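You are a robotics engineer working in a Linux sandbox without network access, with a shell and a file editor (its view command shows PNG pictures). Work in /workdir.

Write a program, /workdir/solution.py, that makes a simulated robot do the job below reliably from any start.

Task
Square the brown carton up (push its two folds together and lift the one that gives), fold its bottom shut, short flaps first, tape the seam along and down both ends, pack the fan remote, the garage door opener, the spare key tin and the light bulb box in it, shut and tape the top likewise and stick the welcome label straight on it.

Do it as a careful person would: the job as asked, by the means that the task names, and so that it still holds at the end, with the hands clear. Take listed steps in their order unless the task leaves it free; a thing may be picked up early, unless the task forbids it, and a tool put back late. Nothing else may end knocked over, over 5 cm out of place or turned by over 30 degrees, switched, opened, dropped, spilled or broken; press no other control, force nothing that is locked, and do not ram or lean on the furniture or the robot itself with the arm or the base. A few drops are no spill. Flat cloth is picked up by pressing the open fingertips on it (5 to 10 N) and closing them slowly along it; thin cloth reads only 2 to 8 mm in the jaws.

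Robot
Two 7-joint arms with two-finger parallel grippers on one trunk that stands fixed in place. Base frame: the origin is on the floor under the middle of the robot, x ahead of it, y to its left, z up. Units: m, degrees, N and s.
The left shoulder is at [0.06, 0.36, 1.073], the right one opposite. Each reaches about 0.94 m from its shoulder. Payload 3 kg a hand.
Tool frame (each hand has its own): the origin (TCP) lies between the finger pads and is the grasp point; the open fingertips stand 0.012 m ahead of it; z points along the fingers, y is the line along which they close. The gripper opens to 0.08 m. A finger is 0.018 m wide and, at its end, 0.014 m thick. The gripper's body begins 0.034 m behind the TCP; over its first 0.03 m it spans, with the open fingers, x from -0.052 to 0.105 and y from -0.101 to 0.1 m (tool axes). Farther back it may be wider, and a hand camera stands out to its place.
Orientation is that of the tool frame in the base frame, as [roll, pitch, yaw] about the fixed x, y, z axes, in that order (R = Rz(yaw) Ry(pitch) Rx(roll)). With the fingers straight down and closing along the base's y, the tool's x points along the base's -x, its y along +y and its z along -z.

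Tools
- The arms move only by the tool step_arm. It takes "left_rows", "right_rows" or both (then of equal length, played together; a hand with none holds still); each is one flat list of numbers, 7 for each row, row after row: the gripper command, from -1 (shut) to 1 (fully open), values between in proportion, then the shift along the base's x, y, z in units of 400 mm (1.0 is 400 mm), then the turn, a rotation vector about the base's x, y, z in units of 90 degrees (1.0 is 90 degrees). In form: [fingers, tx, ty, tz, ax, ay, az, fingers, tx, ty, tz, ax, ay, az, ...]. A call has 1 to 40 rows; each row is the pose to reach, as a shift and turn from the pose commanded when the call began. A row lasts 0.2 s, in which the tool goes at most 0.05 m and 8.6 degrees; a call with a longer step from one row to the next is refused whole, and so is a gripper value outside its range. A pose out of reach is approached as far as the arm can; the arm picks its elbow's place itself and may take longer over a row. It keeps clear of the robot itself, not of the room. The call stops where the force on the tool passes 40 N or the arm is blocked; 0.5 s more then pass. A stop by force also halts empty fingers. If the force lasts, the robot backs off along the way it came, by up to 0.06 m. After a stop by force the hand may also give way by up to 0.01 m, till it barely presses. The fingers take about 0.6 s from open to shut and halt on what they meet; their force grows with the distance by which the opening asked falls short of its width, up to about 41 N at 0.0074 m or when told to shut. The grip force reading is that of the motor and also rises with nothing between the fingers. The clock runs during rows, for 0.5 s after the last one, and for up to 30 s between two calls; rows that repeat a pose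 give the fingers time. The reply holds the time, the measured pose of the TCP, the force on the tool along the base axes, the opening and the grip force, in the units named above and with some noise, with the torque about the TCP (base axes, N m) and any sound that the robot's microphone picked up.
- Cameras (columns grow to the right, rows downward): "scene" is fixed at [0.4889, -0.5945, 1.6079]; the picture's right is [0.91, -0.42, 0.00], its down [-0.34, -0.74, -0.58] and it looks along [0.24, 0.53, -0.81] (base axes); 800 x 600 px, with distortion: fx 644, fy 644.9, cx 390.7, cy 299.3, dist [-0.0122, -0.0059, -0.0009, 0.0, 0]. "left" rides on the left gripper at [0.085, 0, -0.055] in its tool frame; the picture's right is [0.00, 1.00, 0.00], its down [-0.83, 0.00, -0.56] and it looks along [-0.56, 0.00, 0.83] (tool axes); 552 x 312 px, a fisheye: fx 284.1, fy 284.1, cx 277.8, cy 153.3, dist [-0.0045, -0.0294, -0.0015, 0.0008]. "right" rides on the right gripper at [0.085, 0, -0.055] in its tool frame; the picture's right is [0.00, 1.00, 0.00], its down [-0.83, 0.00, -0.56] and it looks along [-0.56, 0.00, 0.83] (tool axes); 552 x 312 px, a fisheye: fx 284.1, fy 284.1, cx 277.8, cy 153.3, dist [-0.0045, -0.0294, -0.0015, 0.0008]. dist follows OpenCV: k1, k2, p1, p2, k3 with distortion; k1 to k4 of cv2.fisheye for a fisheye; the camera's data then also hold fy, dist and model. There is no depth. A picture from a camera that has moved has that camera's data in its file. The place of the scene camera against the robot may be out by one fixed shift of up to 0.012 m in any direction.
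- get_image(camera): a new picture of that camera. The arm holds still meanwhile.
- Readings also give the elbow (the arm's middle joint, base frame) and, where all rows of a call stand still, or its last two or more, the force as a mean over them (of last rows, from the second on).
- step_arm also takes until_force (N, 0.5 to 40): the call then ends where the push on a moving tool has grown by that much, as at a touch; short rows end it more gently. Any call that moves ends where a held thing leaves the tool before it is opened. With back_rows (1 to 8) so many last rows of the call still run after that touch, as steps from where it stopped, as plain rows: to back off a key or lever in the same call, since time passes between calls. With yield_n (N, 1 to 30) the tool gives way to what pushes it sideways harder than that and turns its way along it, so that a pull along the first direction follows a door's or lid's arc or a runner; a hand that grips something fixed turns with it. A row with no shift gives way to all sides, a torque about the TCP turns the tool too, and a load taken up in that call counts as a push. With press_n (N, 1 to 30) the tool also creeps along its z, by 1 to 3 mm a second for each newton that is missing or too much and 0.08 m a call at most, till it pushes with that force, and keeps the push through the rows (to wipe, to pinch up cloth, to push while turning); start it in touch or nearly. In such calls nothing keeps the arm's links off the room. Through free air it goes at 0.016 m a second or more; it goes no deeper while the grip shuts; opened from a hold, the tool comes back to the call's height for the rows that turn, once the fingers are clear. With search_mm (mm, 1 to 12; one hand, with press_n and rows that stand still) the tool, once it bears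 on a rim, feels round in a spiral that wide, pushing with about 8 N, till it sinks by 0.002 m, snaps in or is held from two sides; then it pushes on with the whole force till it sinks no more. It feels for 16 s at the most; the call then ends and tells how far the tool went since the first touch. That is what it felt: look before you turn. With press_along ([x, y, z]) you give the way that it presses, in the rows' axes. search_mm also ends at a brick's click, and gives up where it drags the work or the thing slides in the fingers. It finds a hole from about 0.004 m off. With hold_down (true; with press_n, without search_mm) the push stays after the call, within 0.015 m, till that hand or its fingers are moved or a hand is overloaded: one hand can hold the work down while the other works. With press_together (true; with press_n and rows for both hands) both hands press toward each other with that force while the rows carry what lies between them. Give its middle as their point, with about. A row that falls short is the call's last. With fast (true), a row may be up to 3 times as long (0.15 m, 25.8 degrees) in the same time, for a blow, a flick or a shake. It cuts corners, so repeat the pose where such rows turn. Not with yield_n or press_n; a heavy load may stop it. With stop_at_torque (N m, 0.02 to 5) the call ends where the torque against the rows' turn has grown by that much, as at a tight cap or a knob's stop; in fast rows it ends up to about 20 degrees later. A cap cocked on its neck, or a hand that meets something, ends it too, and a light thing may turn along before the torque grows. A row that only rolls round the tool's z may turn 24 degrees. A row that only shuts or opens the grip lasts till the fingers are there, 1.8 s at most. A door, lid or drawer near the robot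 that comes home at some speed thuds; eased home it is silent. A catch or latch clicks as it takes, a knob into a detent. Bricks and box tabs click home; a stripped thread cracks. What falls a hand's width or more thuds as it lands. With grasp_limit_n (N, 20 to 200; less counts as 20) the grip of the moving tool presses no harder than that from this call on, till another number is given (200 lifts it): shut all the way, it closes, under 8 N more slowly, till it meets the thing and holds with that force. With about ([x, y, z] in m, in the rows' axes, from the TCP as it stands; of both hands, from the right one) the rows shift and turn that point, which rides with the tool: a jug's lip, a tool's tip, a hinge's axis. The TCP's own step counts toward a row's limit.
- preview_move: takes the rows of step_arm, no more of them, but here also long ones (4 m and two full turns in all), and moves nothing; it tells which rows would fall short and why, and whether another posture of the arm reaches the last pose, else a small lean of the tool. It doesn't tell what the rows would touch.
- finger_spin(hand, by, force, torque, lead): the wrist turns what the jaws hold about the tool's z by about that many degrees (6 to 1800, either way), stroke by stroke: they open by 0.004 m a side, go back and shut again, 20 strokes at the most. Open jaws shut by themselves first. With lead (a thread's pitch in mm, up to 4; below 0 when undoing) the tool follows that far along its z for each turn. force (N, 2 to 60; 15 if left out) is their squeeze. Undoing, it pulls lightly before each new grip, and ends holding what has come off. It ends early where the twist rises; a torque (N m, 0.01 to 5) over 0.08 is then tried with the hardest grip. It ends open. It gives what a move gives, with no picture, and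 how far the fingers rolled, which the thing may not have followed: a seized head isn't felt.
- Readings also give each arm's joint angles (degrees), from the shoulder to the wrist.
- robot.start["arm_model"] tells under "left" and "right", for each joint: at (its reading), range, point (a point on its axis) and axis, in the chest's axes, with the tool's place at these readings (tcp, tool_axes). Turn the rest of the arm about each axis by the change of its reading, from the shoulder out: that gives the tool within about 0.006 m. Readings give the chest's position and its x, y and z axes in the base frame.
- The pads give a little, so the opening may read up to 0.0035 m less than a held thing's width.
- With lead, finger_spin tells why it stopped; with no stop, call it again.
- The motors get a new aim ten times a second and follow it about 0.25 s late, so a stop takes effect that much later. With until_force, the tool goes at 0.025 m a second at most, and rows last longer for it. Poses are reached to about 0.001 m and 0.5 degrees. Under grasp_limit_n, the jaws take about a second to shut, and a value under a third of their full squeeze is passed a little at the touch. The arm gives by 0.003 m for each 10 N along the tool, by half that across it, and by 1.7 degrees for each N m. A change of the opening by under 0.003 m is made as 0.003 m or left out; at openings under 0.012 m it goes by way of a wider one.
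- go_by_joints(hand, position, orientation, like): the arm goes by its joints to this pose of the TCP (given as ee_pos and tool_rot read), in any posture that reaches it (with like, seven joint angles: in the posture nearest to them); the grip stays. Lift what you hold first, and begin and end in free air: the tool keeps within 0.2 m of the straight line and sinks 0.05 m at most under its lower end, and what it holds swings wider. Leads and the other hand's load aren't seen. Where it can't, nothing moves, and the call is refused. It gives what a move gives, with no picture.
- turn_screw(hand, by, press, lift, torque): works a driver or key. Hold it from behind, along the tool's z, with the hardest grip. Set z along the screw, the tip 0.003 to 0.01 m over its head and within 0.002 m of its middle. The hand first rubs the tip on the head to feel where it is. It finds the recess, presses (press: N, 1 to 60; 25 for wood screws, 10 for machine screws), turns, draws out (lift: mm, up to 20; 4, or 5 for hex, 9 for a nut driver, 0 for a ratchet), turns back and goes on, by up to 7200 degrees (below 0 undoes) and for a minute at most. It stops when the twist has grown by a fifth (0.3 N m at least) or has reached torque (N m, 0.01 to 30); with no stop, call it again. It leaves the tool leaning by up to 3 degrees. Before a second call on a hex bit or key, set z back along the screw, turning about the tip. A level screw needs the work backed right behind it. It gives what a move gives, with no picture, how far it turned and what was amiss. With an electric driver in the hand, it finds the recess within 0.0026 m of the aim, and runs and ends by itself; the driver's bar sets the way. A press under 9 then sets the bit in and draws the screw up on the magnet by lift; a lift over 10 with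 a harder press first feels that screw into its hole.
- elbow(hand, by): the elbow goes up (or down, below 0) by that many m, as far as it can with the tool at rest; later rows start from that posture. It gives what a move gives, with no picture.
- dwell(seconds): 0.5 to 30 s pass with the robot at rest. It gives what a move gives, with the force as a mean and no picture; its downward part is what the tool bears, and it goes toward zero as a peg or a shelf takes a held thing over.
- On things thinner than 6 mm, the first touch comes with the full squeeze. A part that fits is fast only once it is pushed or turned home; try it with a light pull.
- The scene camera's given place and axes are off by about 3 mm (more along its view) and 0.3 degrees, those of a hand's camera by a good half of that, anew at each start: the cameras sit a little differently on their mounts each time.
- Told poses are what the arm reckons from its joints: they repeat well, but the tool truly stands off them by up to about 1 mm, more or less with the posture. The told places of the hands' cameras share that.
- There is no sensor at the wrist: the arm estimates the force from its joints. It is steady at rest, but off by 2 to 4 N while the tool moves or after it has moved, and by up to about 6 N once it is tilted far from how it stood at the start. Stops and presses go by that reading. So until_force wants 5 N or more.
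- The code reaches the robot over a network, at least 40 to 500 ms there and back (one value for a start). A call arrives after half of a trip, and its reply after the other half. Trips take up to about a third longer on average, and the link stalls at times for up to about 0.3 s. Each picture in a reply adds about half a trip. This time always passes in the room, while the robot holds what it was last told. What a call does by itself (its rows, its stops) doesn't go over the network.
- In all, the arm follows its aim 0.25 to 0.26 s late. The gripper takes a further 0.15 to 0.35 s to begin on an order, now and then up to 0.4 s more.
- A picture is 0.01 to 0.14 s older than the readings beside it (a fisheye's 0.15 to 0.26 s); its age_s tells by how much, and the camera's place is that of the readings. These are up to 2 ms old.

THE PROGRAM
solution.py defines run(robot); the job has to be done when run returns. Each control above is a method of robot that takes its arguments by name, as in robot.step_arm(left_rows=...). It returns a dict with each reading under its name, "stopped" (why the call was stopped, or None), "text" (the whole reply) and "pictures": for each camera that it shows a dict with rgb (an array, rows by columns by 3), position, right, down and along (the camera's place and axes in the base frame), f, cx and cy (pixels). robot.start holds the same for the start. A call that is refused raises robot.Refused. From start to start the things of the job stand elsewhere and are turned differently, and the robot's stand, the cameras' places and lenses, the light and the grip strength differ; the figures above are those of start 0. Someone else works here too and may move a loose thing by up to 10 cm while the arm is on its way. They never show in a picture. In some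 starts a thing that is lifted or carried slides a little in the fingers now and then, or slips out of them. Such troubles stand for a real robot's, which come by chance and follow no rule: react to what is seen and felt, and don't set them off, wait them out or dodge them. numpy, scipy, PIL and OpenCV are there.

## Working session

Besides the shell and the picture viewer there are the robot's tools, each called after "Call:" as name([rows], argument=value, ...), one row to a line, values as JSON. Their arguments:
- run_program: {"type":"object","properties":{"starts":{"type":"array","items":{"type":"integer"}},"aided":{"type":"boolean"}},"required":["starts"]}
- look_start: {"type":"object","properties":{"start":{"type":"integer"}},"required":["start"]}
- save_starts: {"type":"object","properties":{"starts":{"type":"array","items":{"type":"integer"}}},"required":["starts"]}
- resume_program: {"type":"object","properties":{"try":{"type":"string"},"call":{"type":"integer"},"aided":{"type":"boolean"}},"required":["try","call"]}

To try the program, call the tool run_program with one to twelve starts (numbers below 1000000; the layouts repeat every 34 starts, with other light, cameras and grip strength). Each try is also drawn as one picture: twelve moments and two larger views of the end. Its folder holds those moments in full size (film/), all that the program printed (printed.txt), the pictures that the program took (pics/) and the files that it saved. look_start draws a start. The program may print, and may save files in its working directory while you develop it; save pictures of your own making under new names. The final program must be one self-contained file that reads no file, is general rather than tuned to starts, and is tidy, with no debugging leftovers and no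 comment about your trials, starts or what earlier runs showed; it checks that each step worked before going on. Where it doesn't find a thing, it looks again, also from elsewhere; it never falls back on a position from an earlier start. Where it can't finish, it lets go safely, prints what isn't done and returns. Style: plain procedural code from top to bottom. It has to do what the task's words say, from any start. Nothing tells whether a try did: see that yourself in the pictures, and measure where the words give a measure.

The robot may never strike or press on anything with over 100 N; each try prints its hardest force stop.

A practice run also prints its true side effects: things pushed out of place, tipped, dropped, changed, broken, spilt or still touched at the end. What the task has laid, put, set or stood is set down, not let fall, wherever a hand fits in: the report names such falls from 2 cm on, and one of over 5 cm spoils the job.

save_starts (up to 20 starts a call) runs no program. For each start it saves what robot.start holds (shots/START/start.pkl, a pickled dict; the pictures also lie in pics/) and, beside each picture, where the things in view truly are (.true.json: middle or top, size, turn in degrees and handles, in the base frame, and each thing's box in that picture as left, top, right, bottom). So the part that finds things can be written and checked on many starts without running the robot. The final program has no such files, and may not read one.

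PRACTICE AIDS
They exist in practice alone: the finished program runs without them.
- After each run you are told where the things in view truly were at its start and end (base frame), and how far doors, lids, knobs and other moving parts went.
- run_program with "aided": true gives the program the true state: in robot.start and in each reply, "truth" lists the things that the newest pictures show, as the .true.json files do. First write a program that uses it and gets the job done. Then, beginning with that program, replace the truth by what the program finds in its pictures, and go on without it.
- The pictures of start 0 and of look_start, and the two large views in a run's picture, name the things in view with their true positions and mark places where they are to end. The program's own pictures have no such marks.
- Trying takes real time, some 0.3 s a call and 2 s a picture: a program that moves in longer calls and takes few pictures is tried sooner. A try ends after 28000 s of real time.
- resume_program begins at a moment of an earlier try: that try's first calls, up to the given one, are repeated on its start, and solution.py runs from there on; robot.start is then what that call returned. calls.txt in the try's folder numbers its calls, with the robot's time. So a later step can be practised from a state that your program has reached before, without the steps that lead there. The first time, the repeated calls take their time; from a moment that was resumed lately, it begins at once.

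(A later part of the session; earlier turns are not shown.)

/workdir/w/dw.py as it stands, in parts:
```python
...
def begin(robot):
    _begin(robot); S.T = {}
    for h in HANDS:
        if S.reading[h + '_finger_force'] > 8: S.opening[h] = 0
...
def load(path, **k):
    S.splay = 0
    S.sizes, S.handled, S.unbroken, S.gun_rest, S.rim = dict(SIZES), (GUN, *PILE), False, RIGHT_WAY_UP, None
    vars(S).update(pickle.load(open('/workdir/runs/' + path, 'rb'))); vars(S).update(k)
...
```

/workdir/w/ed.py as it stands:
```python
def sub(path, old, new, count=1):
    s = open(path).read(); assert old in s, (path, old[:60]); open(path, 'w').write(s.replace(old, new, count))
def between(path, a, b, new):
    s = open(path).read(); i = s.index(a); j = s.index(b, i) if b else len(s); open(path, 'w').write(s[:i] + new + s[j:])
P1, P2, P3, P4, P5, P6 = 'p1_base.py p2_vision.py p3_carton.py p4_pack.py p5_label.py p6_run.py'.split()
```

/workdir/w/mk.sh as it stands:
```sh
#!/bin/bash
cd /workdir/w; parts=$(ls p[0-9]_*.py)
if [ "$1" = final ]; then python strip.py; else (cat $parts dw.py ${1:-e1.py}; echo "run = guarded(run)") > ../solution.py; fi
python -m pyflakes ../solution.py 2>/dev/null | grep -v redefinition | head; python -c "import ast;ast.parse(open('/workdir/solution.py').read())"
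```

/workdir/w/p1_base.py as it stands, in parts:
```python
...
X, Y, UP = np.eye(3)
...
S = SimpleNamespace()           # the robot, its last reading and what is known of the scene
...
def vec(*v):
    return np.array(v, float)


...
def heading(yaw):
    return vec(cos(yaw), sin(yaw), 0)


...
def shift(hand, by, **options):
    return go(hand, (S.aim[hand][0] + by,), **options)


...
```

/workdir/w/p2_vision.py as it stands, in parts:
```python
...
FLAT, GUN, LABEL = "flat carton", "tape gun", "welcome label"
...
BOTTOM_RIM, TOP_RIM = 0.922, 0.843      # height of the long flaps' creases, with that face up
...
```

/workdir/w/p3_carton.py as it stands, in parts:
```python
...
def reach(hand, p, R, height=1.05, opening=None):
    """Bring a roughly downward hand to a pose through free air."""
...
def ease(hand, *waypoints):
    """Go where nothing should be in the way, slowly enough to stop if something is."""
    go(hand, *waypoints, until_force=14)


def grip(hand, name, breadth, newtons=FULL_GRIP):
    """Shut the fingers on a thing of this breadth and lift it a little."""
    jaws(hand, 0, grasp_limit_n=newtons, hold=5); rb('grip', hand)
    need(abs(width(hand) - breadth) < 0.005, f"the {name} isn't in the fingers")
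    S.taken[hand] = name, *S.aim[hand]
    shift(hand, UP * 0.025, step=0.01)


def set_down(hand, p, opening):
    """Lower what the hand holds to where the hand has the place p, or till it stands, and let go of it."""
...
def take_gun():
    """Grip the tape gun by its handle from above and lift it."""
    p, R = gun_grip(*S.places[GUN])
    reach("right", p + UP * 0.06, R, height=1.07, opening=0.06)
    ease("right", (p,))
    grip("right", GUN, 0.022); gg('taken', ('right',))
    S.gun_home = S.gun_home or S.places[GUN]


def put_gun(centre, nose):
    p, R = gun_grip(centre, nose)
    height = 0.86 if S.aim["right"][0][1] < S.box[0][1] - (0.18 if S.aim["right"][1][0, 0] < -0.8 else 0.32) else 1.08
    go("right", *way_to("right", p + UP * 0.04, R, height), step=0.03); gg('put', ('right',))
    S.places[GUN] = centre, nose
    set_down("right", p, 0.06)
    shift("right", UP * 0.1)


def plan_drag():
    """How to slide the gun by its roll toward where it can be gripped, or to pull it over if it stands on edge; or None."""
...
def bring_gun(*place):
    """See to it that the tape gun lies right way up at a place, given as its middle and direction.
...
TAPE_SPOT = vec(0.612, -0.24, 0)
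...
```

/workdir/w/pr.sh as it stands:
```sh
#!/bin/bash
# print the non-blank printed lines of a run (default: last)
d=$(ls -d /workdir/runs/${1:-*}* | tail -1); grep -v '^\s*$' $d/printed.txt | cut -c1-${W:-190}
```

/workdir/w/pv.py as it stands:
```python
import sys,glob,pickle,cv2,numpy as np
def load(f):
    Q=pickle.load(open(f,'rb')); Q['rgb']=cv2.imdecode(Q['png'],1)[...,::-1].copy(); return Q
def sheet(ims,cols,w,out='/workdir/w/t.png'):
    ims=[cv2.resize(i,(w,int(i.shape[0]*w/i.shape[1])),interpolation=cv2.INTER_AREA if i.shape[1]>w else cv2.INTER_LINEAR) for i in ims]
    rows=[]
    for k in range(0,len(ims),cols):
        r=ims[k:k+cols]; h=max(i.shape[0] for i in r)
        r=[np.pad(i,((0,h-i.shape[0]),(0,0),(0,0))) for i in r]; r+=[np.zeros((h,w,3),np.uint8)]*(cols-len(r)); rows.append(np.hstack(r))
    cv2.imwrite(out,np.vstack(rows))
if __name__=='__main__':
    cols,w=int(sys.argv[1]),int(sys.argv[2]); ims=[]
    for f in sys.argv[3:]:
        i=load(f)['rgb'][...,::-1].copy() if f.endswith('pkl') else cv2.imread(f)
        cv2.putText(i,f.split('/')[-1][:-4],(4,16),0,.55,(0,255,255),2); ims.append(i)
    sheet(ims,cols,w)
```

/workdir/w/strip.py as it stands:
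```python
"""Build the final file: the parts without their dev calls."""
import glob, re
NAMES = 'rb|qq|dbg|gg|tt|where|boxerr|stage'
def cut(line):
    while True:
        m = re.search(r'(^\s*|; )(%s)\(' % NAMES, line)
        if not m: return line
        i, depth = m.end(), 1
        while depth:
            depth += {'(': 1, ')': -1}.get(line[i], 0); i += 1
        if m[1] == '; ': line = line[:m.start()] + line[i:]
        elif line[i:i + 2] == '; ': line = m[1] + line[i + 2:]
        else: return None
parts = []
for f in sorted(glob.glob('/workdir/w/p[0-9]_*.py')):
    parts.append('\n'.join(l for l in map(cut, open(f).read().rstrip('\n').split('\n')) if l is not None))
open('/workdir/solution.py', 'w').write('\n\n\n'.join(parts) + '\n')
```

```bash
cd /workdir/w; W=200 ./pr.sh 120_start221 | grep -B14 -A22 -m1 "can't be set down" | grep -vE '^  pic'; echo; for s in 221 227 222; do echo "# $s"; grep -v '^\s*$' ../runs/119_start$s/printed.txt | cut -c1-200; done
```

```text
     fan remote err [1.1 0.5] 0.3 z0.750 tilt 0
     light bulb box err [0.2 0.5] 0.2 z0.759 tilt 0
===== 1 putting the tape gun aside t66 call 32
   locate tape gun sure 0.98 [ 0.7839 -0.6363] 23.1 err [0.9 2.7] 0.1 z0.769 tilt 0
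grip t78 |r [0.754, -0.668, 0.77] F[-0.9, 0.4, -0.2] w0.0218
   GUN taken centre [11.  -0.5 36. ] handle [ 6. -0. 10.] ff 38.2 M [-0.22, 0.11, -0.19]  bbf=0 btf=0 bw=178 fbf=0 lbf=0 rbf=-0 rw=2
   GUN put centre [11.  -0.5 36. ] handle [ 7. -0. 10.] ff 38.1 M [-0.26, 0.14, -0.17]  bbf=0 bw=178 rbf=-0 rtf=-0 rw=2
   STOP stopped in row 1 (right hand): the force on the tool changed by as much as was asked; the commanded pose now lies on the row's line, as far along as t
   STOP stopped in row 1 (right hand): the force on the tool changed by as much as was asked; the commanded pose now lies on the row's line, as far along as t
   STOP stopped in row 1 (right hand): the force on the tool changed by as much as was asked; the commanded pose now lies on the row's line, as far along as t
Letting go, as the tape gun can't be set down.
FAILED Failed("the tape gun can't be set down") ['put_gun:971', 'set_down:691', 'need:29']
 t87 |l [0.421, 0.3, 1.12] F[-1.5, -0.4, 0.1] w0.08 |r [0.661, -0.818, 0.795] F[-1.3, -1.1, -0.9] w0.0216
  q [53, -44, -36, 143, -24, 76, 32] [-36, 53, -3, 84, 23, 32, -56]
   STOP stopped in row 2 (right hand): the force on the tool changed by as much as was asked; the commanded pose now lies on the row's line, as far along as t
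   locate tape gun sure 0.43 [ 0.7832 -0.6394] 22.7 err [ 0.2 -1.4] -0.3 z0.769 tilt 0
   fallen tape gun [0.82 0.45 0.45 0.45 0.32 0.35 0.49] [ 0.784 -0.636] 24 (0, 0) err [1. 2.] 1.0 z0.769 tilt 0
   locate tape gun sure 0.98 [ 0.7839 -0.6367] 23.5 err [0.9 1.3] 0.5 z0.769 tilt 0
grip t119 |r [0.754, -0.668, 0.768] F[0.2, -2.0, -0.1] w0.0218
   GUN taken centre [ 3.  -0.5  9. ] handle [ -2.  -0. -16.] ff 38.2 M [-0.24, 0.06, -0.18]  bbf=0 btf=0 bw=178 fbf=0 ftf=0 lbf=0 rbf=-0 rw=2
   GUN put centre [ 2.  -0.5 10. ] handle [ -1.  -0. -15.] ff 37.5 M [-0.04, 0.31, -0.09]  bbf=0 bw=178 rbf=-0 rtf=-0 rw=2
set t126 |r [0.66, -0.818, 0.769] F[-1.1, -0.6, -0.7] w0.0599
   locate tape gun sure 0.99 [ 0.7006 -0.7991] -0.4 err [0.6 1.9] -0.4 z0.769 tilt 0
===== 2 squaring the carton up t131 call 68
   locate flat carton sure 0.89 [ 0.7639 -0.3661] -77.8 err [ 2.3 -0.8] 0.2
on t146 |r [0.77, -0.395, 0.765] F[-3.4, -1.2, 10.0] w0.08
[ 0.7703 -0.3954  0.775 ]

# 221
Letting go, as a move of the right hand ended early (stopped in row 2 (right hand): the force on the tool changed by as much as was asked; the commanded pose now lies on the row's line, as far along a
Letting go, as the spare key tin has slipped out of the fingers.
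Letting go, as the garage door opener has slipped out of the fingers.
Letting go, as the tape gun has slipped out of the fingers.
Letting go, as the tape gun has slipped out of the fingers.
Letting go, as a move of the right hand ended early (stopped in row 2 (right hand): the force on the tool changed by as much as was asked; the commanded pose now lies on the row's line, as far along a
Letting go, as a move of the right hand ended early (stopped in row 2 (right hand): the force on the tool changed by as much as was asked; the commanded pose now lies on the row's line, as far along a
Letting go, as a move of the right hand ended early (stopped in row 2 (right hand): the force on the tool changed by as much as was asked; the commanded pose now lies on the row's line, as far along a
The carton is packed, taped and labelled.
# 227
Letting go, as the tape gun has slipped out of the fingers.
Letting go, as a move of the right hand ended early (stopped in row 2 (right hand): the force on the tool changed by as much as was asked; the commanded pose now lies on the row's line, as far along a
Letting go, as a move of the right hand ended early (stopped in row 2 (right hand): the force on the tool changed by as much as was asked; the commanded pose now lies on the row's line, as far along a
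Letting go, as a move of the right hand ended early (stopped in row 2 (right hand): the force on the tool changed by as much as was asked; the commanded pose now lies on the row's line, as far along a
Letting go, as a move of the right hand ended early (stopped in row 2 (right hand): the force on the tool changed by as much as was asked; the commanded pose now lies on the row's line, as far along a
Letting go, as a move of the right hand ended early (stopped in row 2 (right hand): the force on the tool changed by as much as was asked; the commanded pose now lies on the row's line, as far along a
The carton is packed, taped and labelled.
# 222
Letting go, as the tape gun has slipped out of the fingers.
Letting go, as the garage door opener has slipped out of the fingers.
Letting go, as a move of the right hand ended early (stopped in row 22 (right hand): the arm was blocked; the commanded pose is now the measured one).
Letting go, as the tape gun has slipped out of the fingers.
The carton is packed, taped and labelled.
```

```bash
cd /workdir/runs/119_start227; wc -l calls.txt; ls pics | wc -l; ls pics | grep png | tr '\n' ' ' | cut -c1-2500; ls film; grep -c . printed.txt; awk '{print $4}' calls.txt | sort | uniq -c; head -3 calls.txt
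```

```text
627 calls.txt
226
000_left.png 000_right.png 000_scene.png 003_left.png 007_right.png 011_left.png 014_left.png 018_left.png 022_right.png 025_right.png 027_right.png 030_right.png 032_right.png 046_right.png 049_right.png 059_right.png 089_left.png 090_right.png 093_left.png 094_right.png 107_left.png 108_right.png 125_left.png 126_right.png 136_left.png 137_right.png 160_left.png 161_right.png 165_right.png 187_right.png 190_right.png 192_left.png 193_right.png 202_right.png 205_right.png 213_right.png 222_right.png 231_right.png 239_right.png 248_right.png 259_right.png 273_right.png 284_right.png 286_left.png 287_right.png 290_right.png 336_left.png 337_right.png 339_left.png 342_right.png 345_left.png 346_right.png 356_left.png 357_right.png 365_left.png 366_right.png 371_left.png 372_right.png 375_right.png 378_left.png 384_left.png 396_right.png 407_left.png 408_right.png 410_right.png 412_left.png 413_right.png 416_right.png 419_left.png 429_left.png 442_left.png 443_right.png 445_right.png 447_left.png 448_right.png 450_right.png 453_left.png 465_left.png 478_left.png 479_right.png 481_right.png 483_left.png 485_right.png 487_right.png 490_left.png 498_left.png 500_left.png 509_left.png 520_right.png 533_left.png 534_right.png 536_right.png 544_left.png 545_right.png 557_left.png 558_right.png 568_left.png 569_right.png 590_left.png 591_right.png 594_right.png 637_left.png 638_right.png 640_left.png 643_right.png 647_left.png 648_right.png 650_left.png 652_left.png 684_left.png 685_right.png 687_left.png 690_right.png 
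00_0s.png
01_62s.png
02_98s.png
03_170s.png
04_269s.png
05_374s.png
06_596s.png
07_787s.png
08_974s.png
09_1208s.png
10_1421s.png
11_1674s.png
7
      9 dwell
    110 get_image
     16 go_by_joints
    492 step_arm
1 2.5 s step_arm
2 4.5 s step_arm
3 4.8 s get_image
```

View /workdir/runs/119_start227/film.png

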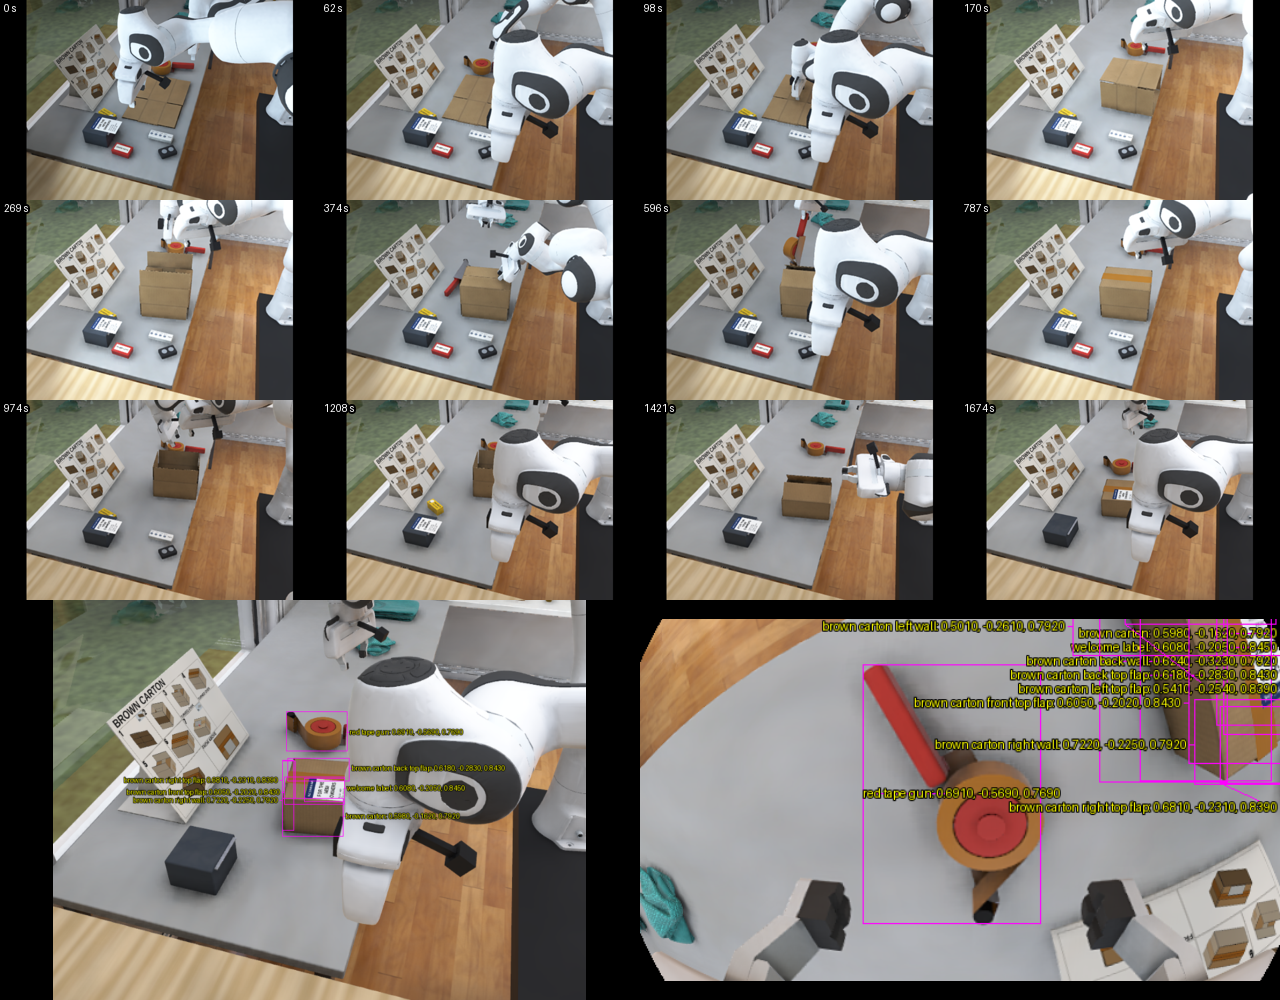

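```bash
cd /workdir/w; d=../runs/119_start227/pics; python pv.py 3 420 $d/190_right.png $d/205_right.png $d/213_right.png $d/222_right.png $d/231_right.png $d/239_right.png $d/248_right.png $d/259_right.png $d/273_right.png; sed -n 165,250p ../runs/119_start227/calls.txt | awk '{printf "%s:%s%s ", $1, $2, ($4=="get_image"?"*":($4=="go_by_joints"?"J":""))}'
```

```text
165:441.3 166:441.6* 167:448.3 168:450.8 169:452.0 170:456.3 171:457.3 172:458.5 173:460.5 174:460.8* 175:467.1 176:469.6 177:471.0 178:475.2 179:476.2 180:477.2 181:479.3 182:479.6* 183:486.0 184:488.5 185:489.9 186:494.3 187:495.3 188:496.3 189:498.4 190:498.7* 191:505.4 192:508.0 193:509.4 194:513.6 195:514.6 196:515.6 197:517.6 198:518.0* 199:524.8 200:527.2 201:528.7 202:532.9 203:533.9 204:534.9 205:537.0 206:537.3* 207:543.9 208:547.1 209:549.8 210:551.2 211:558.6 212:561.0 213:562.7 214:564.1 215:568.3 216:568.6* 217:576.1 218:579.4 219:585.6 220:587.0 221:595.8 222:599.8 223:608.8 224:612.2 225:613.6 226:615.0 227:616.4 228:620.5 229:620.8* 230:626.3 231:629.5 232:632.1 233:633.6 234:637.0 235:639.5 236:641.2 237:642.6 238:645.6 239:645.9* 240:650.5 241:650.8* 242:651.3* 243:655.5 244:659.3 245:659.6* 246:665.3 247:666.9 248:668.9 249:670.7 250:672.2 
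```

View /workdir/w/t.png

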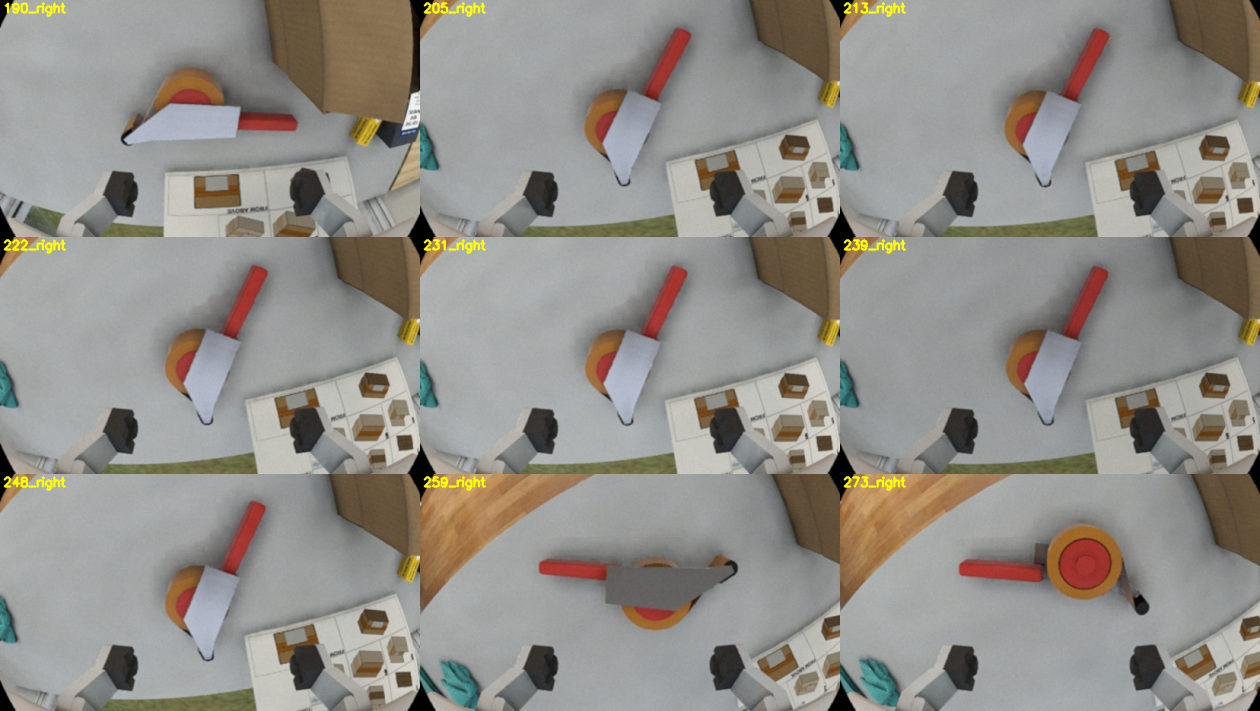

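```bash
cd /workdir/w; PYTHONPATH=. python - <<'EOF'
from ed import *
sub(P3, """    reach("right", p + UP * 0.06, R, height=1.07, opening=0.06)
    ease("right", (p,))
    grip("right", GUN, 0.022); gg""", """    reach("right", p - R[:, 2] * 0.06, R, height=1.07, opening=0.06)
    ease("right", (p,))
    grip("right", GUN, 0.022); gg""")
sub(P3, """    set_down("right", p, 0.06)
    shift("right", UP * 0.1)


def plan_drag""", """    set_down("right", p, 0.06)
    shift("right", -R[:, 2] * 0.1)


def plan_drag""")
EOF
cat > e1.py <<'EOF'
def run(robot):
    begin(robot); load('120_start227/state3.pkl', box=(TAPE_SPOT, heading(9)), rim=BOTTOM_RIM)
    S.places[GUN] = vec(0.75, -0.48, 0), X
    bring_gun(*S.parking)
EOF
./mk.sh
```

```text
(no output)
```

Call:
resume_program(try="119_start227", call=163, aided=true)

```text
start 227: the program ran to its end; ended at 565 s after 45 calls; force stops 0; side effects: none; picture: runs/127_start227/film.png
truly, at the start (base frame, m): brown carton middle [0.665, -0.21, 0.742], turned -90.0 degrees; fan remote middle [0.58, -0.03, 0.75], turned -2.0 degrees; brown carton inside top [0.62, -0.21, 0.823], turned -90.0 degrees; garage door opener middle [0.53, 0.045, 0.75], turned -140.0 degrees; spare key tin middle [0.712, 0.092, 0.752], turned 175.0 degrees; light bulb box middle [0.855, -0.076, 0.759], turned -22.0 degrees; welcome label middle [0.805, 0.03, 0.815], turned -90.0 degrees; brown carton back bottom flap middle [0.574, -0.37, 0.751], turned to 0.0 degrees (shut 90.0, open 0.0); brown carton front bottom flap middle [0.574, -0.21, 0.742], turned to 0.0 degrees (shut 90.0, open 0.0); brown carton left bottom flap middle [0.578, -0.18, 0.748], turned to 0.0 degrees (shut 90.0, open 0.0); brown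 carton back wall middle [0.665, -0.37, 0.751], turned to 178.0 degrees (shut 90.0, open 0.0); brown carton left wall middle [0.665, -0.18, 0.748], turned to 2.0 degrees (shut 90.0, open 0.0); label feeder middle [0.831, 0.03, 0.777], turned -90.0 degrees; brown carton back top flap middle [0.756, -0.37, 0.751], turned to 0.0 degrees (shut 90.0, open 0.0); brown carton front top flap middle [0.756, -0.21, 0.742], turned to 0.0 degrees (shut 90.0, open 0.0); brown carton left top flap middle [0.753, -0.18, 0.748], turned to 0.0 degrees (shut 90.0, open 0.0)
truly, at the end (base frame, m): brown carton middle [0.62, -0.314, 0.871], turned 7.0 degrees; fan remote middle [0.58, -0.03, 0.75], turned -2.0 degrees; brown carton inside top [0.61, -0.233, 0.916], turned 7.0 degrees; garage door opener middle [0.53, 0.045, 0.75], turned -140.0 degrees; spare key tin middle [0.712, 0.092, 0.752], turned 175.0 degrees; light bulb box middle [0.855, -0.076, 0.759], turned -22.0 degrees; welcome label middle [0.805, 0.03, 0.815], turned -90.0 degrees; red tape gun middle [0.658, -0.8, 0.769], turned 0.0 degrees; globe bulb middle [0.58, 0.388, 0.772], turned -90.0 degrees; finial nut middle [0.58, 0.432, 0.774], turned -90.0 degrees; center post middle [0.58, 0.475, 0.791], turned -90.0 degrees; small parts holder middle [0.58, 0.475, 0.75], turned -90.0 degrees; trim ring middle [0.58, 0.518, 0.764], turned -90.0 degrees
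truly, parts that move: brown carton back bottom flap turns from 90 (shut) to 0 (open) degrees: 0 at the start, -0.2 to 90.4 on the way, 53.4 at the end; brown carton front bottom flap turns from 90 (shut) to 0 (open) degrees: 0 at the start, -0.1 to 90.3 on the way, 53.4 at the end; brown carton left bottom flap turns from 90 (shut) to 0 (open) degrees: 0 at the start, 0 to 150.9 on the way, 90.6 at the end; brown carton back wall turns from 90 (shut) to 0 (open) degrees: 178 at the start, 45.2 to 178 on the way, 89.8 at the end; brown carton left wall turns from 90 (shut) to 0 (open) degrees: 2 at the start, 2 to 134.8 on the way, 90.2 at the end; brown carton back top flap turns from 90 (shut) to 0 (open) degrees: 0 at the start, 0 to 5 on the way, 1.3 at the end; brown carton front top flap turns from 90 (shut) to 0 (open) degrees: 0 at the start, -1.5 to 1.9 on the way, -0.1 at the end; brown carton left top flap turns from 90 (shut) to 0 (open) degrees: 0 at the start, 0 to 0 on the way, 0 at the end
03]  fbf=53.4 ftf=-0.1 ltf=0 lw=90.2
  pic 10 right
   GUN put centre [ 3.  -0.5 10. ] handle [  0.   0. -15.] ff 35.1 M [-0.03, 0.48, 0.09] 
set t560 |r [0.62, -0.817, 0.77] F[0.5, 0.5, -0.2] w0.0599
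  pic 11 right
   locate tape gun sure 1.00 [ 0.6586 -0.7982] 0.5 err [0.6 1.8] 0.5 z0.769 tilt 0
```

```bash
cd /workdir/w; W=150 ./pr.sh 127 | grep -vE '^  q|pic' | head -40
```

```text
   locate tape gun sure 0.30 [ 0.6465 -0.4336] 140.7 err [-143.5  120.4] 0.7 z0.767 tilt 176
   fallen tape gun [0.23 0.64 0.33 0.36 0.28 0.38 0.4 ] [ 0.79  -0.548] -36 (180, 4) err [0. 6.] 4.0 z0.767 tilt 176
   locate tape gun sure 0.34 [ 0.6531 -0.4424] 141.2 err [-136.9  111.6] 1.2 z0.767 tilt 176
   fallen tape gun [0.28 0.72 0.38 0.35 0.3  0.48 0.45] [ 0.794 -0.552] -36 (180, 4) err [4. 2.] 4.0 z0.767 tilt 176
grip t456 |r [0.763, -0.508, 0.77] F[-0.7, -1.5, 0.7] w0.0218
   GUN taken centre [ -6.  -34.5  17. ] handle [-9.  0. -4.] ff 35.1 M [0.15, 0.21, 0.03]  btf=1.3 fbf=53.4 ftf=-0.1 lbf=90.6 ltf=0 lw=90.2
   GUN put centre [ -6.  -35.5  17. ] handle [-9. -0. -3.] ff 35.2 M [-0.37, 0.18, -0.21]  fbf=53.4 ftf=-0.1 ltf=0
set t471 |r [0.619, -0.675, 0.77] F[0.5, 0.2, 1.7] w0.0599
   locate tape gun sure 0.22 [ 0.5695 -0.7878] -121.2 err [ -88.5 -145.8] -1.2 z0.767 tilt 176
   fallen tape gun [0.29 0.75 0.28 0.42 0.23 0.36 0.54] [ 0.66 -0.64] 60 (180, 4) err [2. 2.] 0.0 z0.767 tilt 176
grip t498 |r [0.579, -0.746, 0.763] F[0.1, 1.6, 1.4] w0.0221
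   GUN spun centre [108.   -0.5 117. ] handle [-37.  -1.  38.] ff 22.0 M [-0.36, 0.22, -0.25]  bbf=53.4 fbf=53.4 ftf=-0.1 lbf=90.6 lw=90.2 rbf=90.9 rw
down t528 |r [0.579, -0.745, 0.784] F[0.1, 2.0, -0.4] w0.0221
   GUN down centre [-97.   -0.5   4. ] handle [-98.  -0.  -2.] ff 21.5 M [-0.13, -0.3, 0.17]  ftf=-0.1
set t532 |r [0.579, -0.746, 0.768] F[0.5, 0.1, 0.8] w0.0599
   locate tape gun sure 0.99 [ 0.6342 -0.6174] 59.9 err [1.2 1.6] -0.1 z0.769 tilt 0
grip t551 |r [0.629, -0.66, 0.769] F[-1.0, 0.8, 1.5] w0.0218
   GUN taken centre [ 4.  -0.5 11. ] handle [ -1.  -0. -15.] ff 35.0 M [-0.43, -0.07, -0.03]  fbf=53.4 ftf=-0.1 ltf=0 lw=90.2
   GUN put centre [ 3.  -0.5 10. ] handle [  0.   0. -15.] ff 35.1 M [-0.03, 0.48, 0.09] 
set t560 |r [0.62, -0.817, 0.77] F[0.5, 0.5, -0.2] w0.0599
   locate tape gun sure 1.00 [ 0.6586 -0.7982] 0.5 err [0.6 1.8] 0.5 z0.769 tilt 0
```

```bash
cd /workdir/w; : > e1.py; ./mk.sh
```

```text
(no output)
```

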